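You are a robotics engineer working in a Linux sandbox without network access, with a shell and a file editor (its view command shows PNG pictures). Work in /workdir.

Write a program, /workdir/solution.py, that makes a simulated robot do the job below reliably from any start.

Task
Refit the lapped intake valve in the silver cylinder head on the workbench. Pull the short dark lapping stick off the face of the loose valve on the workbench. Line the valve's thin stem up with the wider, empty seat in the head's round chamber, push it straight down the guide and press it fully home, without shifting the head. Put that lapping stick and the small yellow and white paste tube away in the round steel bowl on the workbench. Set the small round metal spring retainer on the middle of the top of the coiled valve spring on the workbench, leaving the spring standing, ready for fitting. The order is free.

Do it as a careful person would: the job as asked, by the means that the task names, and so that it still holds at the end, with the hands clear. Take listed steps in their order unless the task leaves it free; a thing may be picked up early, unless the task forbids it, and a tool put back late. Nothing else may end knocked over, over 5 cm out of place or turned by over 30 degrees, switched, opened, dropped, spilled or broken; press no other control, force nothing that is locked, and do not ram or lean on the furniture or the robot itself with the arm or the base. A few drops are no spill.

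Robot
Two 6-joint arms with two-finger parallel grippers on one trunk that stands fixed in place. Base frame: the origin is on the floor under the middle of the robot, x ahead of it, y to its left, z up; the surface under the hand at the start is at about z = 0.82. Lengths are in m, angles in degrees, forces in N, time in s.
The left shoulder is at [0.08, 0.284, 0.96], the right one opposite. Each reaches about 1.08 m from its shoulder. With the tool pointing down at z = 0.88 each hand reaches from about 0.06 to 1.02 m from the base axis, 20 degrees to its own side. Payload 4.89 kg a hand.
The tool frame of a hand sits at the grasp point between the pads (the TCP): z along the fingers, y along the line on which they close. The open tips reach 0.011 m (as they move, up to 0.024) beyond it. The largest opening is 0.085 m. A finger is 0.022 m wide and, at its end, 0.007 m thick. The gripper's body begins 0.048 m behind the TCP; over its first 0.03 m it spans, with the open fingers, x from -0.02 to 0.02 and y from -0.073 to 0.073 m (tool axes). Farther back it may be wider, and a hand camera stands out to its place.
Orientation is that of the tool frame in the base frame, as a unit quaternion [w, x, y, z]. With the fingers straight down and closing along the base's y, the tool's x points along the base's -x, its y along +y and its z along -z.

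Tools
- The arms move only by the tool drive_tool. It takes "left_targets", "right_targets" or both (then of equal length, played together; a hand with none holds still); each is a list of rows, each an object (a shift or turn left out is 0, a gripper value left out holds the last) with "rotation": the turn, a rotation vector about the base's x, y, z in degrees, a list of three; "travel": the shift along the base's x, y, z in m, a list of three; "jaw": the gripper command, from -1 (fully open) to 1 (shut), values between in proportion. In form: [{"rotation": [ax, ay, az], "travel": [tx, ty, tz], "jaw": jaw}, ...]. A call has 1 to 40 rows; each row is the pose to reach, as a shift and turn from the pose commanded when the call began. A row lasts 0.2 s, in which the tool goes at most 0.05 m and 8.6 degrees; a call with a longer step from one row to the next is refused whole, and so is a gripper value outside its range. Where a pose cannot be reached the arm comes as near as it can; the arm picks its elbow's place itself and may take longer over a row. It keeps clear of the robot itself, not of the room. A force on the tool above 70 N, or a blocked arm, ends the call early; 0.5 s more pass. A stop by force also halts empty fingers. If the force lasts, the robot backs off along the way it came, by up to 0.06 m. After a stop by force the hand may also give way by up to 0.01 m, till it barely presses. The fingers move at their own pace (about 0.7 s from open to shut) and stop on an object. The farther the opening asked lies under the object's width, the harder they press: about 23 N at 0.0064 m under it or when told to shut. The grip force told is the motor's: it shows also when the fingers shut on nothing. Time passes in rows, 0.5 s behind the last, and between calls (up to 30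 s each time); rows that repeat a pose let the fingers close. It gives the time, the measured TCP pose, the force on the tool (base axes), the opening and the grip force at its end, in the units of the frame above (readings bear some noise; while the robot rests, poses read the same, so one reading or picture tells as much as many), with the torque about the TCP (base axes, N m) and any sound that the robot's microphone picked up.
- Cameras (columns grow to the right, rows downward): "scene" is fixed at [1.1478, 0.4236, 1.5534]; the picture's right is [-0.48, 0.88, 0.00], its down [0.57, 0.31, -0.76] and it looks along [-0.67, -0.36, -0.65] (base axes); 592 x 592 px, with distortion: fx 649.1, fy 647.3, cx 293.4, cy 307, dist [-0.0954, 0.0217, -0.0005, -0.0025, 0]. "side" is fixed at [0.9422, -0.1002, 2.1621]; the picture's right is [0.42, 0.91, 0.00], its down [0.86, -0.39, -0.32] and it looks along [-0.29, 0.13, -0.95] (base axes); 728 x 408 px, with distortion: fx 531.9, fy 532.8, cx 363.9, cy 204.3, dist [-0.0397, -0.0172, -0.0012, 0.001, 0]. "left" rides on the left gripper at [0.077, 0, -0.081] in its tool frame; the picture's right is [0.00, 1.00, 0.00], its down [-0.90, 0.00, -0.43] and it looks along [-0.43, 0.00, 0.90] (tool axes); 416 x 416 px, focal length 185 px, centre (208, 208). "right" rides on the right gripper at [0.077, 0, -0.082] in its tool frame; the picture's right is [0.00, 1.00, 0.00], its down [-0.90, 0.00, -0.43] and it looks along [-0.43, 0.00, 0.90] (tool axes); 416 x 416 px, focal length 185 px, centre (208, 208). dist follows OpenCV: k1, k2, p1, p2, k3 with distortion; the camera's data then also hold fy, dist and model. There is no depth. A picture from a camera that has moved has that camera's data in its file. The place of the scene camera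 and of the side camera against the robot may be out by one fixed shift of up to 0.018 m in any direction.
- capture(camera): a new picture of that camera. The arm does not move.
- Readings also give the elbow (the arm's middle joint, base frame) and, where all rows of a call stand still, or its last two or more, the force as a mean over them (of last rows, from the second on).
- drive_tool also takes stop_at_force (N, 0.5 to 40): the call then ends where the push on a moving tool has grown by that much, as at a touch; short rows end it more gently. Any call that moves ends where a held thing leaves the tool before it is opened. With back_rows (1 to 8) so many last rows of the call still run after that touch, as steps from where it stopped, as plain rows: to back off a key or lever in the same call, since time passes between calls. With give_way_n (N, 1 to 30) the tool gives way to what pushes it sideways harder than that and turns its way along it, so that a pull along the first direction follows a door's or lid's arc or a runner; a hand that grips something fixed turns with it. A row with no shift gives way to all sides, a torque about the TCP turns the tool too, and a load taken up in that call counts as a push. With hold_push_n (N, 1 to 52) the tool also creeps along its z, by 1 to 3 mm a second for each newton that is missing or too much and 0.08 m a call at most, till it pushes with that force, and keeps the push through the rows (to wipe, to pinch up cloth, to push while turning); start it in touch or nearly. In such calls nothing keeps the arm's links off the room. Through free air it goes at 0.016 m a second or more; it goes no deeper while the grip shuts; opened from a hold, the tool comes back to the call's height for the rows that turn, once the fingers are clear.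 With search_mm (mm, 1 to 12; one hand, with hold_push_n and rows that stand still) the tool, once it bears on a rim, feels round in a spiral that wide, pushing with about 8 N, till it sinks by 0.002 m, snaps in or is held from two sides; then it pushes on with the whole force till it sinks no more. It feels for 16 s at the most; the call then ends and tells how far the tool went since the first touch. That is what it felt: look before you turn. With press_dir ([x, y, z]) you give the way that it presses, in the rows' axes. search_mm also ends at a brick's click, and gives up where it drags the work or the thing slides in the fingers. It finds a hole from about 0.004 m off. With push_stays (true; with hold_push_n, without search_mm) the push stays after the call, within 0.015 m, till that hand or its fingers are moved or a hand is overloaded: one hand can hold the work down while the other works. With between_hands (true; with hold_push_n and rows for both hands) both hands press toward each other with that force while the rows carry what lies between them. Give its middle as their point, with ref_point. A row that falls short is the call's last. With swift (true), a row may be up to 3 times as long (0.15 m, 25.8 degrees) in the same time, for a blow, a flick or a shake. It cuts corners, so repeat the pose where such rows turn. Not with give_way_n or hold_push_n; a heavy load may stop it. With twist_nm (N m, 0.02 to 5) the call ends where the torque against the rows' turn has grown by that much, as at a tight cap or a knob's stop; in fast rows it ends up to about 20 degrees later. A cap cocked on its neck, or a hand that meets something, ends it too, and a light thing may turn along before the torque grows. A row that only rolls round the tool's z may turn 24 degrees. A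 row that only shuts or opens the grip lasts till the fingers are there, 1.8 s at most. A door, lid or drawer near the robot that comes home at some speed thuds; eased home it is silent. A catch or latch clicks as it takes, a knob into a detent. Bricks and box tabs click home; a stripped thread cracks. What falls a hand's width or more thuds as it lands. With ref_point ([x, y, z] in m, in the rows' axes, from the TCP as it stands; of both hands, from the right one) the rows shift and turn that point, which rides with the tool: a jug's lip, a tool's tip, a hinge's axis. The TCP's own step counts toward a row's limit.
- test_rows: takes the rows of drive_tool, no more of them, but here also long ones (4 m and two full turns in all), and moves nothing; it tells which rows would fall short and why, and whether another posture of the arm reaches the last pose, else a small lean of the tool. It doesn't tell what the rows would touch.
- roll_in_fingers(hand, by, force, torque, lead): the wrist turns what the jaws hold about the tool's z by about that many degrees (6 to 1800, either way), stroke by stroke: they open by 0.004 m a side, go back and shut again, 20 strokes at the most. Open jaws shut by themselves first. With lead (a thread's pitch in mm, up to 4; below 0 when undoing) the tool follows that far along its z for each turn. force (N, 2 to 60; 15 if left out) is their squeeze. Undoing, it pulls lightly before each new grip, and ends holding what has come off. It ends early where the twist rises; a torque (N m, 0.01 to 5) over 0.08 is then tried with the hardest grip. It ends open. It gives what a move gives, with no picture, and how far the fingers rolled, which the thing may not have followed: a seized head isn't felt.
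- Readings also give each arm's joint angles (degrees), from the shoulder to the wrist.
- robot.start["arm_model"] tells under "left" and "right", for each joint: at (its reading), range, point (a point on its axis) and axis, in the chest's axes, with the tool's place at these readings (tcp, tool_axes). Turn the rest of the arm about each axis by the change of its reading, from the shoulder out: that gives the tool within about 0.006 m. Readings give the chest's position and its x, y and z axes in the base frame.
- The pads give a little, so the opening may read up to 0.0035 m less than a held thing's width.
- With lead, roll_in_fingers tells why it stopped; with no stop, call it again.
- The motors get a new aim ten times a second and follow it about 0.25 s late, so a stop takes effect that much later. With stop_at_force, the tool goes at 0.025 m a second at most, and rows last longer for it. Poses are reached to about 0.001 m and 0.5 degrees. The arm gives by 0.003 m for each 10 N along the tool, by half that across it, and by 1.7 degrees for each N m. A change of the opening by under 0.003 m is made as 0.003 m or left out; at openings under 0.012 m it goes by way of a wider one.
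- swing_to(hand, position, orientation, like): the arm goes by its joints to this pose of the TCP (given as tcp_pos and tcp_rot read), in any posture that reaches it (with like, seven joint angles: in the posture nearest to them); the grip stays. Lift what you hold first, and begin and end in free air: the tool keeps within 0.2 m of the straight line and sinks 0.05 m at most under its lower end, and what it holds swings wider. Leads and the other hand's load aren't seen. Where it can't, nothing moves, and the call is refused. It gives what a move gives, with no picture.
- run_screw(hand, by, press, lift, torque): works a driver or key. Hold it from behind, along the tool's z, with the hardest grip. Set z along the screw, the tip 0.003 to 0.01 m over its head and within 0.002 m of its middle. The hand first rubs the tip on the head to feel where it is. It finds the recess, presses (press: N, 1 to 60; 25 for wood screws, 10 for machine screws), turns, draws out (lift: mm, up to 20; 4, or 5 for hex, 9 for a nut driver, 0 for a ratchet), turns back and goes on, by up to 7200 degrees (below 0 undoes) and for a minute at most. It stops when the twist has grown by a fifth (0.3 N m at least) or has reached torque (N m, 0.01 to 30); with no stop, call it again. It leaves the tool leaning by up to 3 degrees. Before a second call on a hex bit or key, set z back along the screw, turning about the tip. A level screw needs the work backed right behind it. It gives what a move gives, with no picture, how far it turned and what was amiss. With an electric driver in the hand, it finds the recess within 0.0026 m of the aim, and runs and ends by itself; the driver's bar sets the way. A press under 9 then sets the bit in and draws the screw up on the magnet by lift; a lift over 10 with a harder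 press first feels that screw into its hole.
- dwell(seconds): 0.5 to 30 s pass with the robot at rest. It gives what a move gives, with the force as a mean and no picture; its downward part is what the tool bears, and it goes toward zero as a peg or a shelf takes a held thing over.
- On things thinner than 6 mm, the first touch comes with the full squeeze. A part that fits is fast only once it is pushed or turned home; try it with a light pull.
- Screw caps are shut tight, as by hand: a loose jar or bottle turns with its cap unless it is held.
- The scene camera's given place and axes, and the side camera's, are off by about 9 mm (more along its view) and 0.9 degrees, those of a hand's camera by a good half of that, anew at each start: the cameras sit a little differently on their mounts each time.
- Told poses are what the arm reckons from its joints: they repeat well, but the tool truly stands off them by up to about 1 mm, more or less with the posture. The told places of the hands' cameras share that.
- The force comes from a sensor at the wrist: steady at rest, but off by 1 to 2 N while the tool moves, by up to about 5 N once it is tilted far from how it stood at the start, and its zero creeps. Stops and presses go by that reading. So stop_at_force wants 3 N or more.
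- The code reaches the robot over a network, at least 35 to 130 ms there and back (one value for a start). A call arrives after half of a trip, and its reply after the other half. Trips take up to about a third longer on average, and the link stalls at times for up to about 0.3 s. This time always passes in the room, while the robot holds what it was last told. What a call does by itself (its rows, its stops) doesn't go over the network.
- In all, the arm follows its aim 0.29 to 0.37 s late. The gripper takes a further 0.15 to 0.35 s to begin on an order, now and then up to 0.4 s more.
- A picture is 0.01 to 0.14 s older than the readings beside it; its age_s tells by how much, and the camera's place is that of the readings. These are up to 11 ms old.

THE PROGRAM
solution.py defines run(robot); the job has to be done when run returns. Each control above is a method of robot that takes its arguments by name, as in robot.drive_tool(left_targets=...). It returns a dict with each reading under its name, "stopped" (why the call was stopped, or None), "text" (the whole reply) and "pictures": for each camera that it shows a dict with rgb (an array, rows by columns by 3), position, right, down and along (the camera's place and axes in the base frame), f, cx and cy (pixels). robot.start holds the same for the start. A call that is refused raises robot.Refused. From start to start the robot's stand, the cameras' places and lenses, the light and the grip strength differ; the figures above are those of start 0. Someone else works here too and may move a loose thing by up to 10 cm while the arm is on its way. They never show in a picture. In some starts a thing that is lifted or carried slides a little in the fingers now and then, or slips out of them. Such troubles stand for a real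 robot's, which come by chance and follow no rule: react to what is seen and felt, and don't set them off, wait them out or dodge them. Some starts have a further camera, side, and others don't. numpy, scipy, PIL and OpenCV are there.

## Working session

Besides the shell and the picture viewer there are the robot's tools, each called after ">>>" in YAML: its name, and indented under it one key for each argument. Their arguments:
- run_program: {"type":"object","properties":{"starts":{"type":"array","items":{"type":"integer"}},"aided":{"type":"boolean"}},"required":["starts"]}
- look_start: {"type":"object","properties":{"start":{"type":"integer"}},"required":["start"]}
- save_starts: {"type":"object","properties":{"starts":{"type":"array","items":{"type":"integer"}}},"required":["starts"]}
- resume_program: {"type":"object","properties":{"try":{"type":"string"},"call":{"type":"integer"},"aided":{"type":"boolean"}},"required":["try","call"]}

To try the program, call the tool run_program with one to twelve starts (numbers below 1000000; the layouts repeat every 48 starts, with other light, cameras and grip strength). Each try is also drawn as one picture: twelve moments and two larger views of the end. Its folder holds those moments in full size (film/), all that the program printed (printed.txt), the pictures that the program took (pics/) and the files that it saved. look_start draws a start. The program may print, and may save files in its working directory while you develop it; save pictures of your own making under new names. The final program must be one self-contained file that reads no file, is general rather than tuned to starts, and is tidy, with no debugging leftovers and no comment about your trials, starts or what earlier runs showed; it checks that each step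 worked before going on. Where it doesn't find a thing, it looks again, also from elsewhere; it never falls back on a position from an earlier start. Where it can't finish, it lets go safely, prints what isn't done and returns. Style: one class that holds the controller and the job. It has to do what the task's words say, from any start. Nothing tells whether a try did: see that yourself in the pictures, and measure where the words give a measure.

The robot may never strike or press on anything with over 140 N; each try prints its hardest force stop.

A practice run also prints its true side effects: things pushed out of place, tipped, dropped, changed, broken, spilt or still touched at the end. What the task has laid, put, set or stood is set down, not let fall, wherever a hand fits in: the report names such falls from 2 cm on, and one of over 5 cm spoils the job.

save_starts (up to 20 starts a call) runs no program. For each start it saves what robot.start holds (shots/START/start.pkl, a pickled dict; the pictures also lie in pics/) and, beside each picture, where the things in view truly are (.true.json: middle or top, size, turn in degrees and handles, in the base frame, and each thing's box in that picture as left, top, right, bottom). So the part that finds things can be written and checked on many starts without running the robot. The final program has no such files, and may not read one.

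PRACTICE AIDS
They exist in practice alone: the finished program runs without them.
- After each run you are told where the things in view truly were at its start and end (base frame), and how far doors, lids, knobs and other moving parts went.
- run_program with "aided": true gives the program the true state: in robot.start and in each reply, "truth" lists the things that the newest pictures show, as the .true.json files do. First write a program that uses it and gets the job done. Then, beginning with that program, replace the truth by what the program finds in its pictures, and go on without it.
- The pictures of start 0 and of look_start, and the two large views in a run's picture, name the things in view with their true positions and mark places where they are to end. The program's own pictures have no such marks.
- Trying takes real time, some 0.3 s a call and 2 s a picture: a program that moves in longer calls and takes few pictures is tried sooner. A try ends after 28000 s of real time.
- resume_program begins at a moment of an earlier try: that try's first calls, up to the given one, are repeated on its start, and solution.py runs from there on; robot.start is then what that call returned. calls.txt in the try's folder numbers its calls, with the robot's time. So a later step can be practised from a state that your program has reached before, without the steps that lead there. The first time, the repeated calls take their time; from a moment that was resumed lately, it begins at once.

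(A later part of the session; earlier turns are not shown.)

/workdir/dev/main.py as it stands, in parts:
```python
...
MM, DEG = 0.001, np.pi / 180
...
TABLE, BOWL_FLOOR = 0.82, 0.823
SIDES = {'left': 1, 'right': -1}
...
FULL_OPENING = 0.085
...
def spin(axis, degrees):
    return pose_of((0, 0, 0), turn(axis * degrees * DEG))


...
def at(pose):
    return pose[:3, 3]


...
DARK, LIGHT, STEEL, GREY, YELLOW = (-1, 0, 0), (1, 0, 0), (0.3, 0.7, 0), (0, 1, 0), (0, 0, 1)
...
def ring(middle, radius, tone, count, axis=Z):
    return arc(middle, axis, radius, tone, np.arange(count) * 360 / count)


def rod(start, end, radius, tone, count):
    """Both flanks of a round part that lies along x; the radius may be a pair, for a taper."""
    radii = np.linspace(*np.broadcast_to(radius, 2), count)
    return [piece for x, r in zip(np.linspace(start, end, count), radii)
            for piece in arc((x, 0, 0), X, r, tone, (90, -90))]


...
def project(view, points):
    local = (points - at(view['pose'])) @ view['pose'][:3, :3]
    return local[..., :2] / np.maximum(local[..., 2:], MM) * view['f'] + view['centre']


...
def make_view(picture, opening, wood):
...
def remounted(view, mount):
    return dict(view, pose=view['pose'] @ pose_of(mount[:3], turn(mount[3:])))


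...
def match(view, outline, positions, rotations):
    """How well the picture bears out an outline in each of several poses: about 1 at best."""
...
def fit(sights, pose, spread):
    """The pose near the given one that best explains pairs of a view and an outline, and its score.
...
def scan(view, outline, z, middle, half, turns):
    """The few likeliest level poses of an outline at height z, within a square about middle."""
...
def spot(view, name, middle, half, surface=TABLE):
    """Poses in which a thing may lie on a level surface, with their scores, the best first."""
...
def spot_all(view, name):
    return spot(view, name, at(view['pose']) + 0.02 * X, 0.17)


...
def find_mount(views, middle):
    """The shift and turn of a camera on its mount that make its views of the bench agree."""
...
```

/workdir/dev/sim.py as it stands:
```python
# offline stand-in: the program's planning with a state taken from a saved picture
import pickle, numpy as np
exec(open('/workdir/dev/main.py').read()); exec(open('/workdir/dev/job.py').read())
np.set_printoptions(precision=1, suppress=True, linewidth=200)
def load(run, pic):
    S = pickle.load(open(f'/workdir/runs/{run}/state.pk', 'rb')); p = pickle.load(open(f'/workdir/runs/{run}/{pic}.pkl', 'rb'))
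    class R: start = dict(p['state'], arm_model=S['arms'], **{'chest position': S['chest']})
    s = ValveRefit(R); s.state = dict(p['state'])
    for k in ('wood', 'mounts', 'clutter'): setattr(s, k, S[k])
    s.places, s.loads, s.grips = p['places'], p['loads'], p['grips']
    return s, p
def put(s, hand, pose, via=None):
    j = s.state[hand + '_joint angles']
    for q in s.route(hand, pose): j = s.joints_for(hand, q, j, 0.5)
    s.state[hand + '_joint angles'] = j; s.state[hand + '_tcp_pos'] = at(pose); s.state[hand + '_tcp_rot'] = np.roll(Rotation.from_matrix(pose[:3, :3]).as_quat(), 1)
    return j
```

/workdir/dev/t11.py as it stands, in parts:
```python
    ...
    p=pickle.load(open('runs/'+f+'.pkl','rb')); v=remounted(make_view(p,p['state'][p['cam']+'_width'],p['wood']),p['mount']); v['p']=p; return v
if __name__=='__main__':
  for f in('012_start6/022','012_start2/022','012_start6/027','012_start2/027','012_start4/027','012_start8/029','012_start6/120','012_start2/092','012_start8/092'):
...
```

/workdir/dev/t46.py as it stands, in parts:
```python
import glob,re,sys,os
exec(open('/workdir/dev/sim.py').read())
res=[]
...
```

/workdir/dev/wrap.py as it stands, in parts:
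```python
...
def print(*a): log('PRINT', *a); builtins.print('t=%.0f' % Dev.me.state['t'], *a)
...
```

View /workdir/pics/a.png

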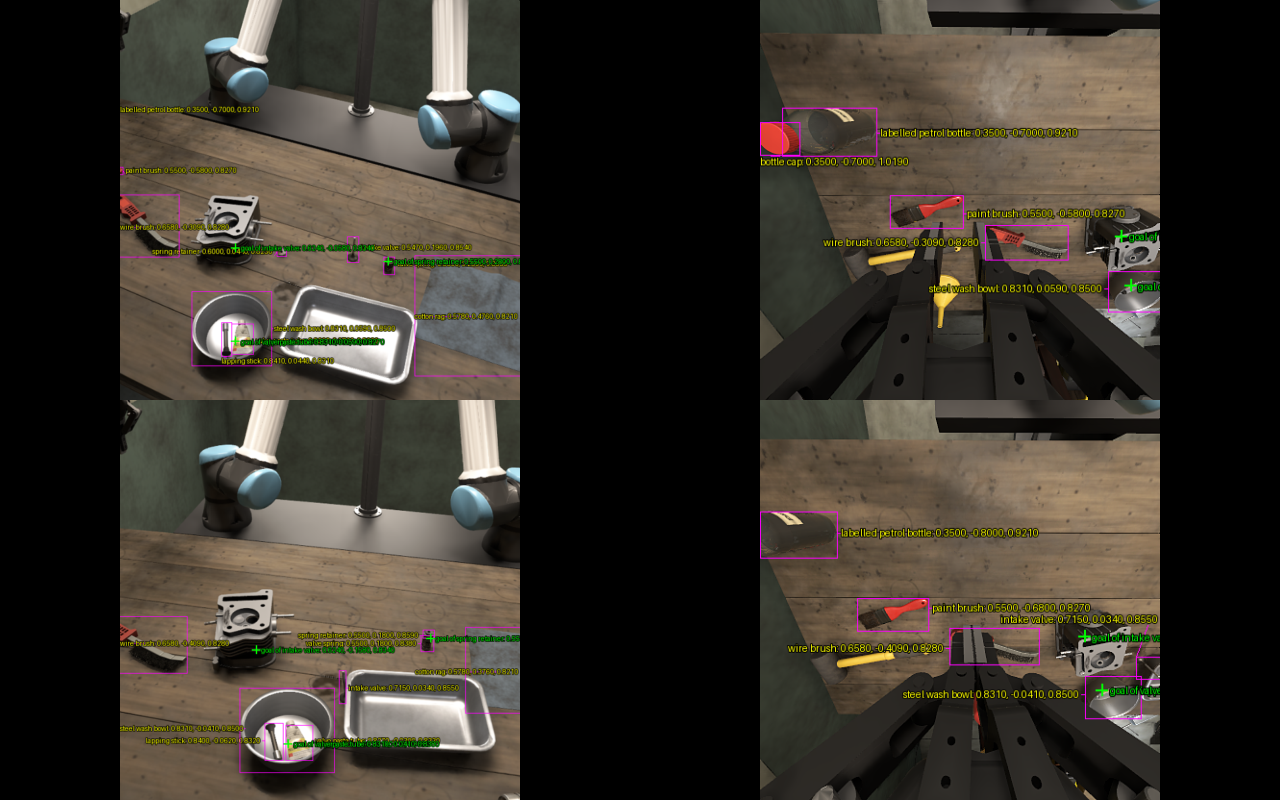

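```bash
cd /workdir; cat > dev/t48.py <<'E'
import glob,json,sys
exec(open('/workdir/dev/sim.py').read())
def pics(run):
    out=[]
    for f in glob.glob(f'runs/{run}/pics/*.json'):
        n,cam=f.split('/')[-1][:-5].split('_')
        if cam in('left','right'): out.append((int(n),cam,f[:-5],json.load(open(f))))
    return sorted(out,key=lambda p:p[0])
def load_pic(p): return dict(p[3],rgb=cv2.imread(p[2]+'.png')[...,::-1].copy())
def setup(run):
    P=pics(run); wood={}; mount={}
    for hand in SIDES:
        c=[load_pic(p) for p in P if p[1]==hand and p[0]>0][:4]
        wood[hand]=np.median([q['rgb'][20:200,100:316] for q in c],axis=(0,1,2))
        mount[hand]=find_mount([make_view(q,FULL_OPENING,wood[hand]) for q in c],(0.43,0.25*SIDES[hand]))
    return P,wood,mount
if __name__=='__main__':
    ims=[]; D={}
    for run,pos,first in (('027_start57627',(0.547,0.196,0.82),225),('027_start67216',(0.715,0.034,0.82),330)):
        P,wood,mount=setup(run); seen=[]; D[run]=[]
        for p in P:
            c=np.array(p[3]['position'])
            if p[0]<first or np.linalg.norm((c-pos)[:2])>0.2 or any(np.linalg.norm(c-s)<0.02 for s in seen): continue
            seen.append(c); v=remounted(make_view(load_pic(p),0.03,wood[p[1]]),mount[p[1]])
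            u=project(v,np.array(pos)+0.02*Z).round().astype(int)
            if u.min()<20 or u[0]>396 or u[1]>300: continue
            D[run].append((p[0],pos,v))
            im=cv2.copyMakeBorder(load_pic(p)['rgb'][...,::-1],50,50,50,50,0)[u[1]+10:u[1]+90,u[0]+10:u[0]+90]
            im=cv2.resize(im,None,fx=2.2,fy=2.2,interpolation=cv2.INTER_CUBIC); cv2.putText(im,f'{p[0]} h{c[2]-.82:.2f}',(2,12),0,0.4,(0,255,255),1); ims.append(im)
        print(run,len(P),len(D[run]))
    pickle.dump(D,open('dev/standing.pk','wb'))
    while len(ims)%8: ims.append(ims[0]*0)
    cv2.imwrite('pics/a.png',np.vstack([np.hstack(ims[i:i+8]) for i in range(0,len(ims),8)]))
    P=pics('027_start57627')
    for p in P[-75:-35]+P[-8:]: print(p[0],p[1][0],(np.array(p[3]['position'])*1e3).round().astype(int),end='; ')
E
python3 dev/t48.py
```

```text
027_start57627 811 29
027_start67216 794 19
3424 r [ 740 -331 1140]; 3429 r [ 574 -352 1006]; 3432 r [ 565 -382 1005]; 3439 l [ 644  -62 1022]; 3444 l [ 621  -57 1022]; 3449 l [644 -63 992]; 3454 l [431 239 987]; 3457 l [353 241 968]; 3470 l [ 649  -63 1022]; 3475 l [ 620  -56 1023]; 3480 l [649 -64 992]; 3485 r [ 623  -58 1090]; 3491 l [759 -66 986]; 3494 l [ 670  -57 1122]; 3499 l [585  80 987]; 3504 l [760 -64 988]; 3509 l [585  80 986]; 3514 l [760 -65 986]; 3520 l [824  75 987]; 3525 r [ 741  -79 1141]; 3531 l [821  76 988]; 3536 l [840  84 986]; 3541 r [ 549  -80 1070]; 3544 r [ 740 -330 1140]; 3549 r [ 551 -329 1071]; 3554 r [ 361  -81 1071]; 3557 r [ 360 -331 1070]; 3562 l [ 740   80 1140]; 3566 l [821  69 987]; 3570 l [ 551   80 1072]; 3574 l [546 196 986]; 3577 l [ 361   80 1072]; 3582 l [ 739  330 1141]; 3588 l [753 474 987]; 3591 l [822 436 986]; 3596 l [ 550  331 1072]; 3602 l [547 196 986]; 3607 l [ 360  330 1072]; 3613 l [ 646  -63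 1023]; 3618 l [ 620  -57 1022]; 3748 l [ 360  330 1072]; 3753 l [547 199 987]; 3761 l [ 648  -63 1022]; 3766 l [ 620  -57 1023]; 3771 l [648 -63 992]; 3776 r [ 624  -57 1090]; 3795 l [580 140 987]; 3798 l [503 140 968]; 
```

View /workdir/pics/a.png

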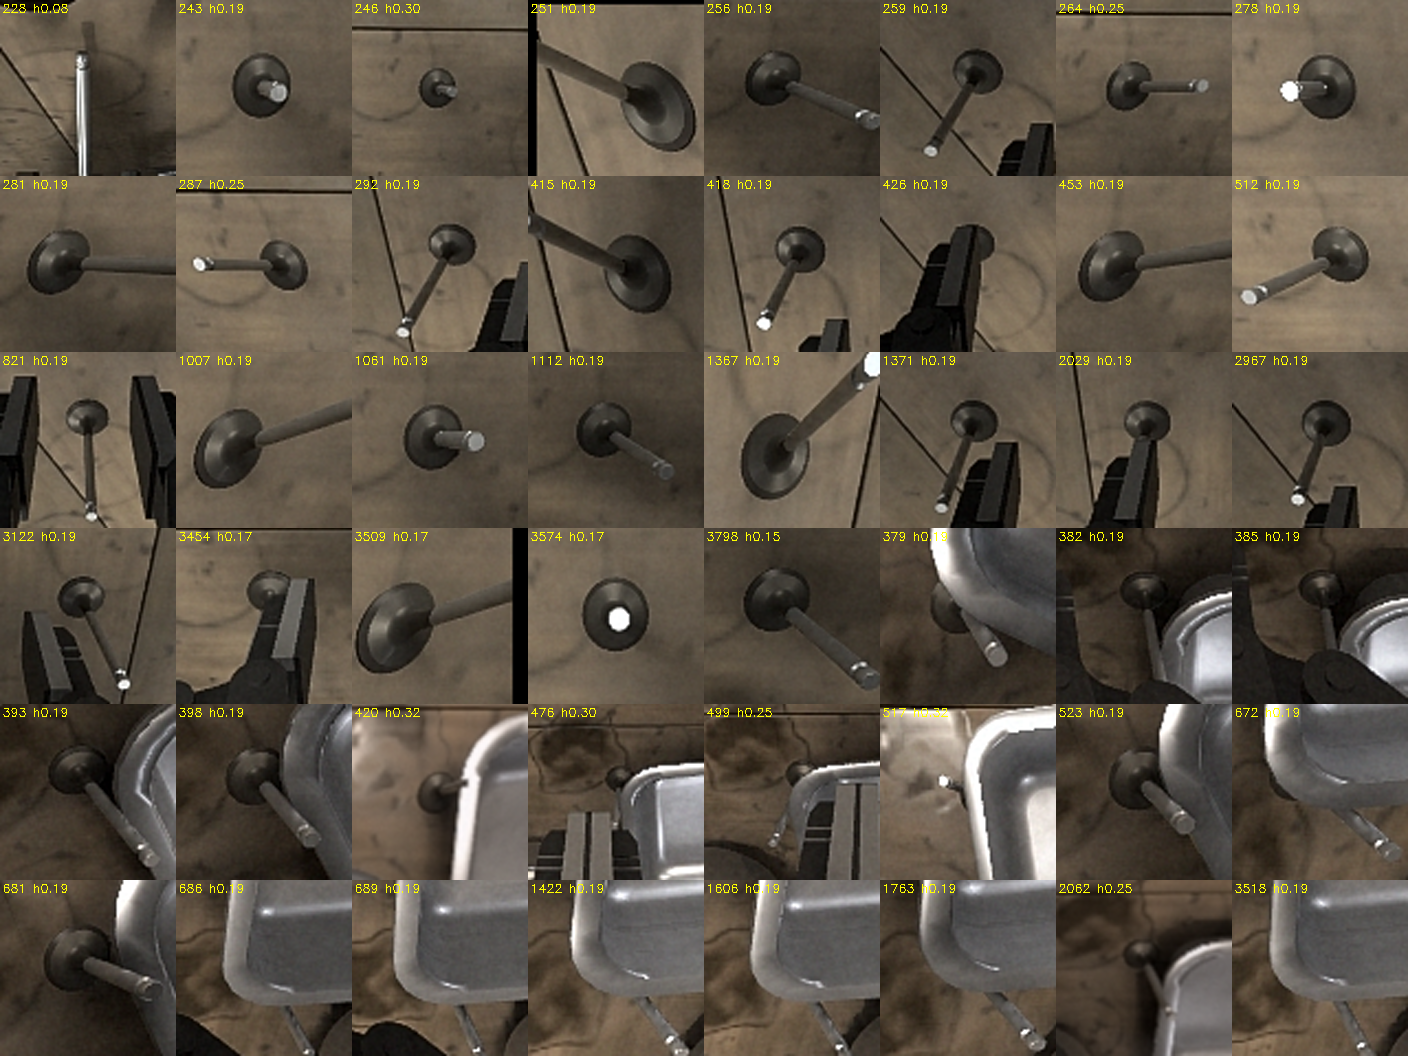

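```bash
cd /workdir; cat > dev/t49.py <<'E'
__name__='x'; exec(open('/workdir/dev/t48.py').read())
P,wood,mount=setup('027_start57627')
for p in [p for p in P if 0<p[0]<135][8:]:
    v=remounted(make_view(load_pic(p),0.085,wood[p[1]]),mount[p[1]])
    r=spot_all(v,'spring')
    print(p[0],p[1][0],(np.array(p[3]['position'])*1e3).round().astype(int),' | '.join('%.2f %s'%(s,(at(q)[:2]*1e3).round()) for q,s in r[:3] if s>0.4))
E
python3 dev/t49.py
```

```text
35 r [ 360 -331 1071] 0.47 [ 347. -438.]
39 r [ 550 -330 1070] 
46 r [ 360  -81 1070] 
50 r [ 550  -80 1070] 0.53 [674. -60.] | 0.53 [ 597. -141.] | 0.43 [569. -36.]
55 r [ 740 -330 1140] 0.41 [ 683. -289.]
59 r [ 740  -80 1141] 0.53 [863. -10.] | 0.47 [685. -49.]
64 l [ 360   80 1072] 0.44 [362.  83.]
70 l [ 550   80 1072] 0.50 [ 574. -118.] | 0.42 [679. -67.]
75 l [ 740   80 1142] 0.49 [831. 148.] | 0.48 [696. 164.]
80 l [ 360  330 1072] 
86 l [ 550  331 1071] 0.88 [550. 280.] | 0.51 [556. 296.]
91 l [ 739  330 1141] 0.52 [773. 360.]
97 r [ 623  -58 1090] 0.48 [613. -66.] | 0.43 [678. -98.] | 0.41 [542. -48.]
103 r [ 831   61 1061] 
111 l [549 279 992] 0.70 [550. 280.] | 0.54 [549. 281.]
118 l [674 -60 991] 0.68 [634. -65.] | 0.53 [629. -12.] | 0.46 [631. -63.]
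123 l [634 -65 991] 0.88 [654. -63.] | 0.66 [655.  -9.] | 0.40 [ 685. -101.]
129 l [654 -63 992] 0.85 [644. -63.] | 0.61 [642.  -9.] | 0.42 [642.  -9.]
```

```bash
cd /workdir; cat > dev/t50.py <<'E'
import glob,re,collections,numpy as np
S=collections.defaultdict(list)
for f in sorted(glob.glob('runs/01[2-9]*/log.txt')+glob.glob('runs/02*/log.txt')):
    L=open(f).read().split('\n')
    for i,l in enumerate(L):
        if l.startswith('   found'):
            name=re.match(r'   found ([a-z ]*) \[',l).group(1)
            for m in L[i-1:i-5:-1]:
                g=re.match(r'      spot ([a-z ]*) \d+ (\d\.\d\d)',m)
                if g: S[name].append((float(g.group(2)),f.split('/')[1])); break
for k,v in S.items():
    best={}
    for s,r in v: best[r]=min(best.get(r,9),s)
    v=sorted((s,r) for r,s in best.items()); a=np.array([s for s,_ in v])
    print(k,len(v),'median %.2f'%np.median(a),[(s,r[:3]+'/'+r[9:]) for s,r in v[:6]])
E
python3 dev/t50.py
cat > dev/t51.py <<'E'
exec(open('/workdir/dev/sim.py').read())
D=pickle.load(open('dev/standing.pk','rb'))
def standing(view,middle,half,tone):
    S=ring((1,0,0),12.5,DARK,24,X)+rod(20,64,2.2,tone,7)+ring((68,0,0),2.3,STEEL,8,X)
    return sorted([fit([(view,S)],p@spin(Y,-90),(0,3,3,0,2,2)) for p in scan(view,ring((0,0,0),12.5,DARK,24),TABLE+MM,middle,half,1)],key=lambda s:-s[1])
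for run in D:
    for n,pos,v in D[run]:
        pos=np.array(pos); off=(at(v['pose'])-pos)[:2]*1e3
        if np.linalg.norm(off)>130: continue
        out=[]
        for tone in (GREY,(-0.4,0.6,0)):
            r=standing(v,at(v['pose'])+0.02*X,0.17,tone)
            t=[s for p,s in r if np.linalg.norm(at(p)-pos)<0.008]; f=[s for p,s in r if np.linalg.norm(at(p)-pos)>=0.008]
            out.append('true %.2f false %.2f'%(max(t,default=0),max(f,default=0)))
        ly=spot(v,'valve',pos,0.07)
        print(n,off.round(),'h %.2f'%(v['pose'][2,3]-.82),' | '.join(out),'lying %.2f'%ly[0][1])
E
python3 dev/t51.py
```

```text
head 101 median 1.08 [(0.95, '015/36'), (0.95, '026/38440'), (0.96, '012/8'), (0.96, '015/21'), (0.96, '017/42'), (0.96, '023/42')]
bowl 95 median 0.79 [(0.54, '013/18'), (0.56, '015/20'), (0.57, '019/1'), (0.59, '024/18'), (0.6, '021/18'), (0.65, '019/6')]
spring 95 median 0.90 [(0.7, '020/8'), (0.7, '021/10'), (0.71, '024/19'), (0.71, '024/22'), (0.71, '024/23'), (0.71, '026/21')]
tube 80 median 0.91 [(0.48, '020/14'), (0.52, '024/17'), (0.52, '024/19'), (0.53, '024/22'), (0.53, '024/23'), (0.54, '020/11')]
valve and stick 54 median 0.86 [(0.71, '012/8'), (0.76, '015/32'), (0.77, '015/21'), (0.78, '012/6'), (0.78, '014/29'), (0.78, '015/36')]
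retainer 38 median 1.08 [(0.78, '026/28835'), (0.81, '015/27'), (0.86, '016/21'), (0.91, '015/23'), (0.95, '012/2'), (0.97, '013/17')]
valve 11 median 0.72 [(0.65, '015/36'), (0.66, '012/4'), (0.66, '015/21'), (0.67, '017/37'), (0.69, '014/31'), (0.72, '015/32')]
stick 12 median 0.71 [(0.69, '012/8'), (0.69, '021/8'), (0.69, '024/28'), (0.7, '015/35'), (0.71, '016/22'), (0.71, '016/26')]
243 [ -6. -14.] h 0.19 true 0.90 false 0.51 | true 0.69 false 0.54 lying 0.36
246 [ -9. -40.] h 0.31 true 0.88 false 0.43 | true 0.67 false 0.43 lying 0.45
251 [118. -51.] h 0.19 true 0.63 false 0.47 | true 0.61 false 0.35 lying 0.31
256 [ -39. -101.] h 0.19 true 0.85 false 0.46 | true 0.67 false 0.45 lying 0.48
259 [97. 48.] h 0.19 true 0.63 false 0.33 | true 0.72 false 0.34 lying 0.33
264 [   1. -119.] h 0.26 true 0.82 false 0.32 | true 0.79 false 0.33 lying 0.43
278 [-3. 29.] h 0.19 true 0.90 false 0.46 | true 0.74 false 0.45 lying 0.30
281 [  -4. -128.] h 0.19 true 0.80 false 0.30 | true 0.68 false 0.44 lying 0.48
292 [ 69. 109.] h 0.19 true 0.62 false 0.35 | true 0.59 false 0.33 lying 0.32
415 [ 72. -32.] h 0.19 true 0.63 false 0.34 | true 0.71 false 0.29 lying 0.34
418 [44. 80.] h 0.19 true 0.75 false 0.32 | true 0.76 false 0.30 lying 0.33
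453 [  16. -123.] h 0.19 true 0.80 false 0.30 | true 0.74 false 0.28 lying 0.54
512 [-38.  89.] h 0.19 true 0.88 false 0.36 | true 0.87 false 0.36 lying 0.48
1007 [  37. -119.] h 0.19 true 0.76 false 0.35 | true 0.69 false 0.33 lying 0.45
1061 [ -3. -34.] h 0.19 true 0.86 false 0.42 | true 0.72 false 0.40 lying 0.32
1112 [-38. -62.] h 0.19 true 0.84 false 0.33 | true 0.64 false 0.30 lying 0.40
1367 [56. 48.] h 0.19 true 0.69 false 0.31 | true 0.73 false 0.31 lying 0.32
1371 [93. 71.] h 0.19 true 0.50 false 0.39 | true 0.52 false 0.39 lying 0.29
2029 [ 24. 110.] h 0.19 true 0.50 false 0.26 | true 0.49 false 0.24 lying 0.36
2967 [73. 55.] h 0.19 true 0.68 false 0.34 | true 0.65 false 0.39 lying 0.32
3122 [  61. -113.] h 0.19 true 0.45 false 0.27 | true 0.44 false 0.27 lying 0.33
3454 [-118.   41.] h 0.17 true 0.00 false 0.25 | true 0.00 false 0.23 lying 0.34
3509 [  36. -119.] h 0.17 true 0.66 false 0.42 | true 0.62 false 0.37 lying 0.39
3574 [-3. -2.] h 0.17 true 0.89 false 0.38 | true 0.77 false 0.36 lying 0.30
3798 [-46. -58.] h 0.15 true 0.79 false 0.34 | true 0.63 false 0.33 lying 0.42
379 [-46.  -1.] h 0.18 true 0.00 false 0.34 | true 0.00 false 0.29 lying 0.38
393 [-113.  -47.] h 0.18 true 0.00 false 0.44 | true 0.00 false 0.43 lying 0.42
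398 [-67. -36.] h 0.18 true 0.00 false 0.35 | true 0.00 false 0.32 lying 0.39
420 [  26. -122.] h 0.32 true 0.00 false 0.36 | true 0.00 false 0.34 lying 0.36
517 [26. 48.] h 0.31 true 0.00 false 0.33 | true 0.00 false 0.33 lying 0.36
523 [-46. -33.] h 0.18 true 0.00 false 0.37 | true 0.00 false 0.36 lying 0.36
672 [-88.  46.] h 0.18 true 0.00 false 0.32 | true 0.00 false 0.29 lying 0.40
681 [-47. -56.] h 0.18 true 0.00 false 0.33 | true 0.00 false 0.29 lying 0.31
1763 [-97.  76.] h 0.18 true 0.00 false 0.31 | true 0.00 false 0.29 lying 0.48
```

```bash
cd /workdir; cat > dev/t52.py <<'E'
exec(open('/workdir/dev/t51.py').read().split('for run in D')[0])
S=ring((1,0,0),12.5,DARK,24,X)+rod(20,64,2.2,GREY,7)+ring((68,0,0),2.3,STEEL,8,X)
ims=[]
for n,pos,v in D['027_start67216']:
    if n not in (379,393,398,420,523,681,2062,476): continue
    pos=np.array(pos); c=scan(v,ring((0,0,0),12.5,DARK,24),TABLE+MM,pos,0.07,1)
    out=[]
    for t in (2,6):
        r=sorted([fit([(v,S)],p@spin(Y,-90),(0,3,3,0,t,t)) for p in c],key=lambda s:-s[1]); p,s=r[0]
        out.append('%.2f %s x %s'%(s,(at(p)[:2]*1e3).round(),(p[:3,0]*100).round()))
    print(n,[tuple((at(q)[:2]*1e3).round().astype(int).tolist()) for q in c],' | '.join(out))
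E
python3 dev/t52.py
cat > dev/t53.py <<'E'
import glob,re,collections,numpy as np
T=collections.defaultdict(list); F=[]
for f in sorted(glob.glob('runs/01[2-9]*/log.txt')+glob.glob('runs/02*/log.txt')):
    L=open(f).read().split('\n'); on=False; row=[]
    for l in L:
        if l.startswith('find spring'): on=True; row=[]
        g=re.match(r'      spot spring (\d+) (\d\.\d\d) \[ *([-\d.]+) +([-\d.]+)',l)
        if on and g: row.append((g.group(1),float(g.group(2)),round(float(g.group(3))),round(float(g.group(4)))))
        if on and l.startswith(('   found','PRINT')):
            on=False
            if len(row)>1 or row[0][1]<0.75: print(f.split('/')[1],row[:6])
E
python3 dev/t53.py | cut -c1-200 | head -40
```

```text
379 [(677, 13), (683, -14), (713, 56), (704, 0)] 0.34 [678.  15.] x [  3.   1. 100.] | 0.42 [683. -16.] x [-6. 23. 97.]
393 [(689, -25), (682, -14), (706, 7), (719, 54)] 0.30 [681. -15.] x [ -1.   7. 100.] | 0.33 [681. -14.] x [ 2. 19. 98.]
398 [(677, 14), (766, 40), (683, -16), (673, 2)] 0.36 [672.   0.] x [ -2.  -1. 100.] | 0.43 [670.   2.] x [-11.  -4.  99.]
420 [(690, 83), (724, 45), (674, 14), (757, 50)] 0.31 [690.  83.] x [  1.   3. 100.] | 0.38 [726.  45.] x [-20.   4.  98.]
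476 [(672, 2), (684, -16), (675, 14), (687, 100)] 0.39 [671.   2.] x [ -1. -11.  99.] | 0.39 [671.   2.] x [-13.  -5.  99.]
523 [(785, 41), (677, 12), (715, 37), (705, -1)] 0.56 [714.  38.] x [ -9. -15.  99.] | 0.62 [715.  38.] x [-18. -18.  97.]
681 [(785, 47), (766, -36), (741, 44), (686, -16)] 0.31 [686. -15.] x [  3.   1. 100.] | 0.38 [683. -18.] x [-9. -5. 99.]
2062 [(685, -25), (676, 14), (715, 56), (672, 0)] 0.39 [675.  14.] x [  5.  -5. 100.] | 0.39 [675.  14.] x [  6.  -5. 100.]
012_start2 [('9', 0.32, 366, -354), ('10', 0.38, 651, -171), ('11', 0.33, 347, 31), ('12', 0.59, 674, -125), ('13', 0.45, 688, -341), ('14', 0.51, 696, -139)]
012_start4 [('9', 0.43, 347, -416), ('10', 0.37, 555, -227), ('11', 0.35, 430, -86), ('12', 0.58, 572, -188), ('13', 0.45, 696, -196), ('14', 0.51, 693, 74)]
012_start6 [('9', 0.48, 346, -438), ('10', 0.38, 541, -229), ('11', 0.35, 347, 48), ('12', 0.55, 673, -62), ('13', 0.46, 684, -289), ('14', 0.46, 697, -82)]
012_start8 [('9', 0.42, 347, -433), ('10', 0.42, 649, -396), ('11', 0.33, 347, -6), ('12', 0.61, 595, -205), ('13', 0.42, 691, -338), ('14', 0.51, 696, -152)]
013_start12 [('9', 0.42, 346, -441), ('10', 0.37, 622, -417), ('11', 0.33, 365, 59), ('12', 0.5, 674, -61), ('13', 0.44, 686, -290), ('14', 0.53, 682, -58)]
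013_start12 [('46', 0.96, 599, 314), ('47', 0.92, 598, 314)]
013_start13 [('9', 0.42, 347, -422), ('10', 0.38, 651, -228), ('11', 0.35, 366, -34), ('12', 0.54, 571, -190), ('13', 0.44, 697, -192), ('14', 0.51, 697, -198)]
013_start14 [('9', 0.45, 365, -423), ('10', 0.47, 620, -165), ('11', 0.37, 346, 17), ('12', 0.58, 595, -206), ('13', 0.43, 684, -339), ('14', 0.53, 697, -151)]
013_start15 [('9', 0.52, 348, -437), ('10', 0.38, 614, -411), ('11', 0.41, 347, 45), ('12', 0.57, 676, -61), ('13', 0.52, 691, -292), ('14', 0.44, 856, -11)]
013_start16 [('9', 0.39, 347, -422), ('10', 0.4, 651, -227), ('11', 0.35, 365, -35), ('12', 0.61, 574, -187), ('13', 0.41, 705, -211), ('14', 0.43, 697, -198)]
013_start17 [('9', 0.39, 348, -429), ('10', 0.39, 653, -388), ('11', 0.31, 348, -5), ('12', 0.61, 596, -208), ('13', 0.43, 698, -139), ('14', 0.5, 698, -151)]
013_start18 [('9', 0.47, 347, -431), ('10', 0.39, 635, -361), ('11', 0.34, 347, 46), ('12', 0.54, 671, -60), ('13', 0.48, 877, -272), ('14', 0.44, 672, -50)]
013_start19 [('9', 0.36, 347, -414), ('10', 0.41, 651, -228), ('11', 0.34, 365, -35), ('12', 0.61, 572, -188), ('13', 0.49, 902, -378), ('14', 0.56, 697, -198)]
014_start22 [('9', 0.38, 347, -421), ('10', 0.39, 651, -228), ('11', 0.32, 348, -36), ('12', 0.57, 570, -191), ('13', 0.5, 904, -379), ('14', 0.54, 697, -198)]
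014_start24 [('9', 0.42, 346, -439), ('10', 0.36, 630, -310), ('11', 0.36, 347, 25), ('12', 0.47, 599, -141), ('13', 0.45, 688, -501), ('14', 0.52, 867, -9)]
014_start26 [('9', 0.47, 347, -426), ('10', 0.53, 624, -154), ('11', 0.3, 485, 55), ('12', 0.61, 594, -206), ('13', 0.47, 697, -140), ('14', 0.49, 697, -150)]
014_start28 [('9', 0.4, 346, -420), ('10', 0.37, 563, -190), ('11', 0.32, 430, -50), ('12', 0.56, 568, -192), ('13', 0.44, 696, -203), ('14', 0.57, 693, -198)]
014_start29 [('9', 0.43, 347, -434), ('10', 0.39, 630, -405), ('11', 0.34, 347, 52), ('12', 0.57, 567, -104), ('13', 0.52, 687, -340), ('14', 0.54, 698, -152)]
014_start30 [('9', 0.44, 347, -419), ('10', 0.41, 650, -228), ('11', 0.35, 348, -37), ('12', 0.57, 571, -191), ('13', 0.48, 698, -189), ('14', 0.51, 695, 73)]
014_start31 [('9', 0.44, 346, -431), ('10', 0.52, 541, -273), ('11', 0.37, 365, 8), ('12', 0.55, 568, -106), ('13', 0.51, 876, -325), ('14', 0.42, 695, -138)]
017_start41 [('46', 0.87, 561, 154), ('47', 0.94, 562, 153)]
020_start10 [('23', 0.64, 550, 179), ('24', 0.9, 550, 180)]
020_start12 [('23', 0.64, 550, 280), ('24', 0.49, 685, -55), ('25', 0.48, 697, -78), ('26', 0.56, 702, -82), ('28', 0.41, 685, -51), ('30', 0.29, 687, 119)]
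020_start13 [('23', 0.66, 550, 180), ('24', 0.94, 550, 180)]
020_start8 [('23', 0.68, 550, 230), ('24', 0.7, 550, 230)]
020_start9 [('23', 0.74, 550, 280)]
021_start10 [('23', 0.7, 550, 179)]
021_start16 [('23', 0.74, 550, 180)]
021_start17 [('23', 0.69, 550, 230), ('24', 0.91, 550, 230)]
021_start22 [('23', 0.67, 550, 180), ('24', 0.97, 551, 180)]
021_start8 [('23', 0.69, 550, 231), ('24', 0.69, 550, 231), ('25', 0.9, 550, 230)]
024_start17 [('23', 0.65, 550, 231), ('24', 0.9, 550, 230)]
024_start19 [('23', 0.71, 550, 180)]
024_start22 [('23', 0.71, 550, 180)]
024_start23 [('23', 0.71, 550, 230)]
024_start28 [('23', 0.6, 549, 180), ('24', 0.93, 549, 179)]
026_start21 [('23', 0.71, 550, 280)]
026_start23 [('23', 0.67, 550, 230), ('24', 0.7, 550, 230), ('25', 0.76, 550, 230)]
026_start28835 [('23', 0.72, 550, 229)]
026_start4807 [('23', 0.64, 550, 180), ('24', 0.94, 550, 180)]
```

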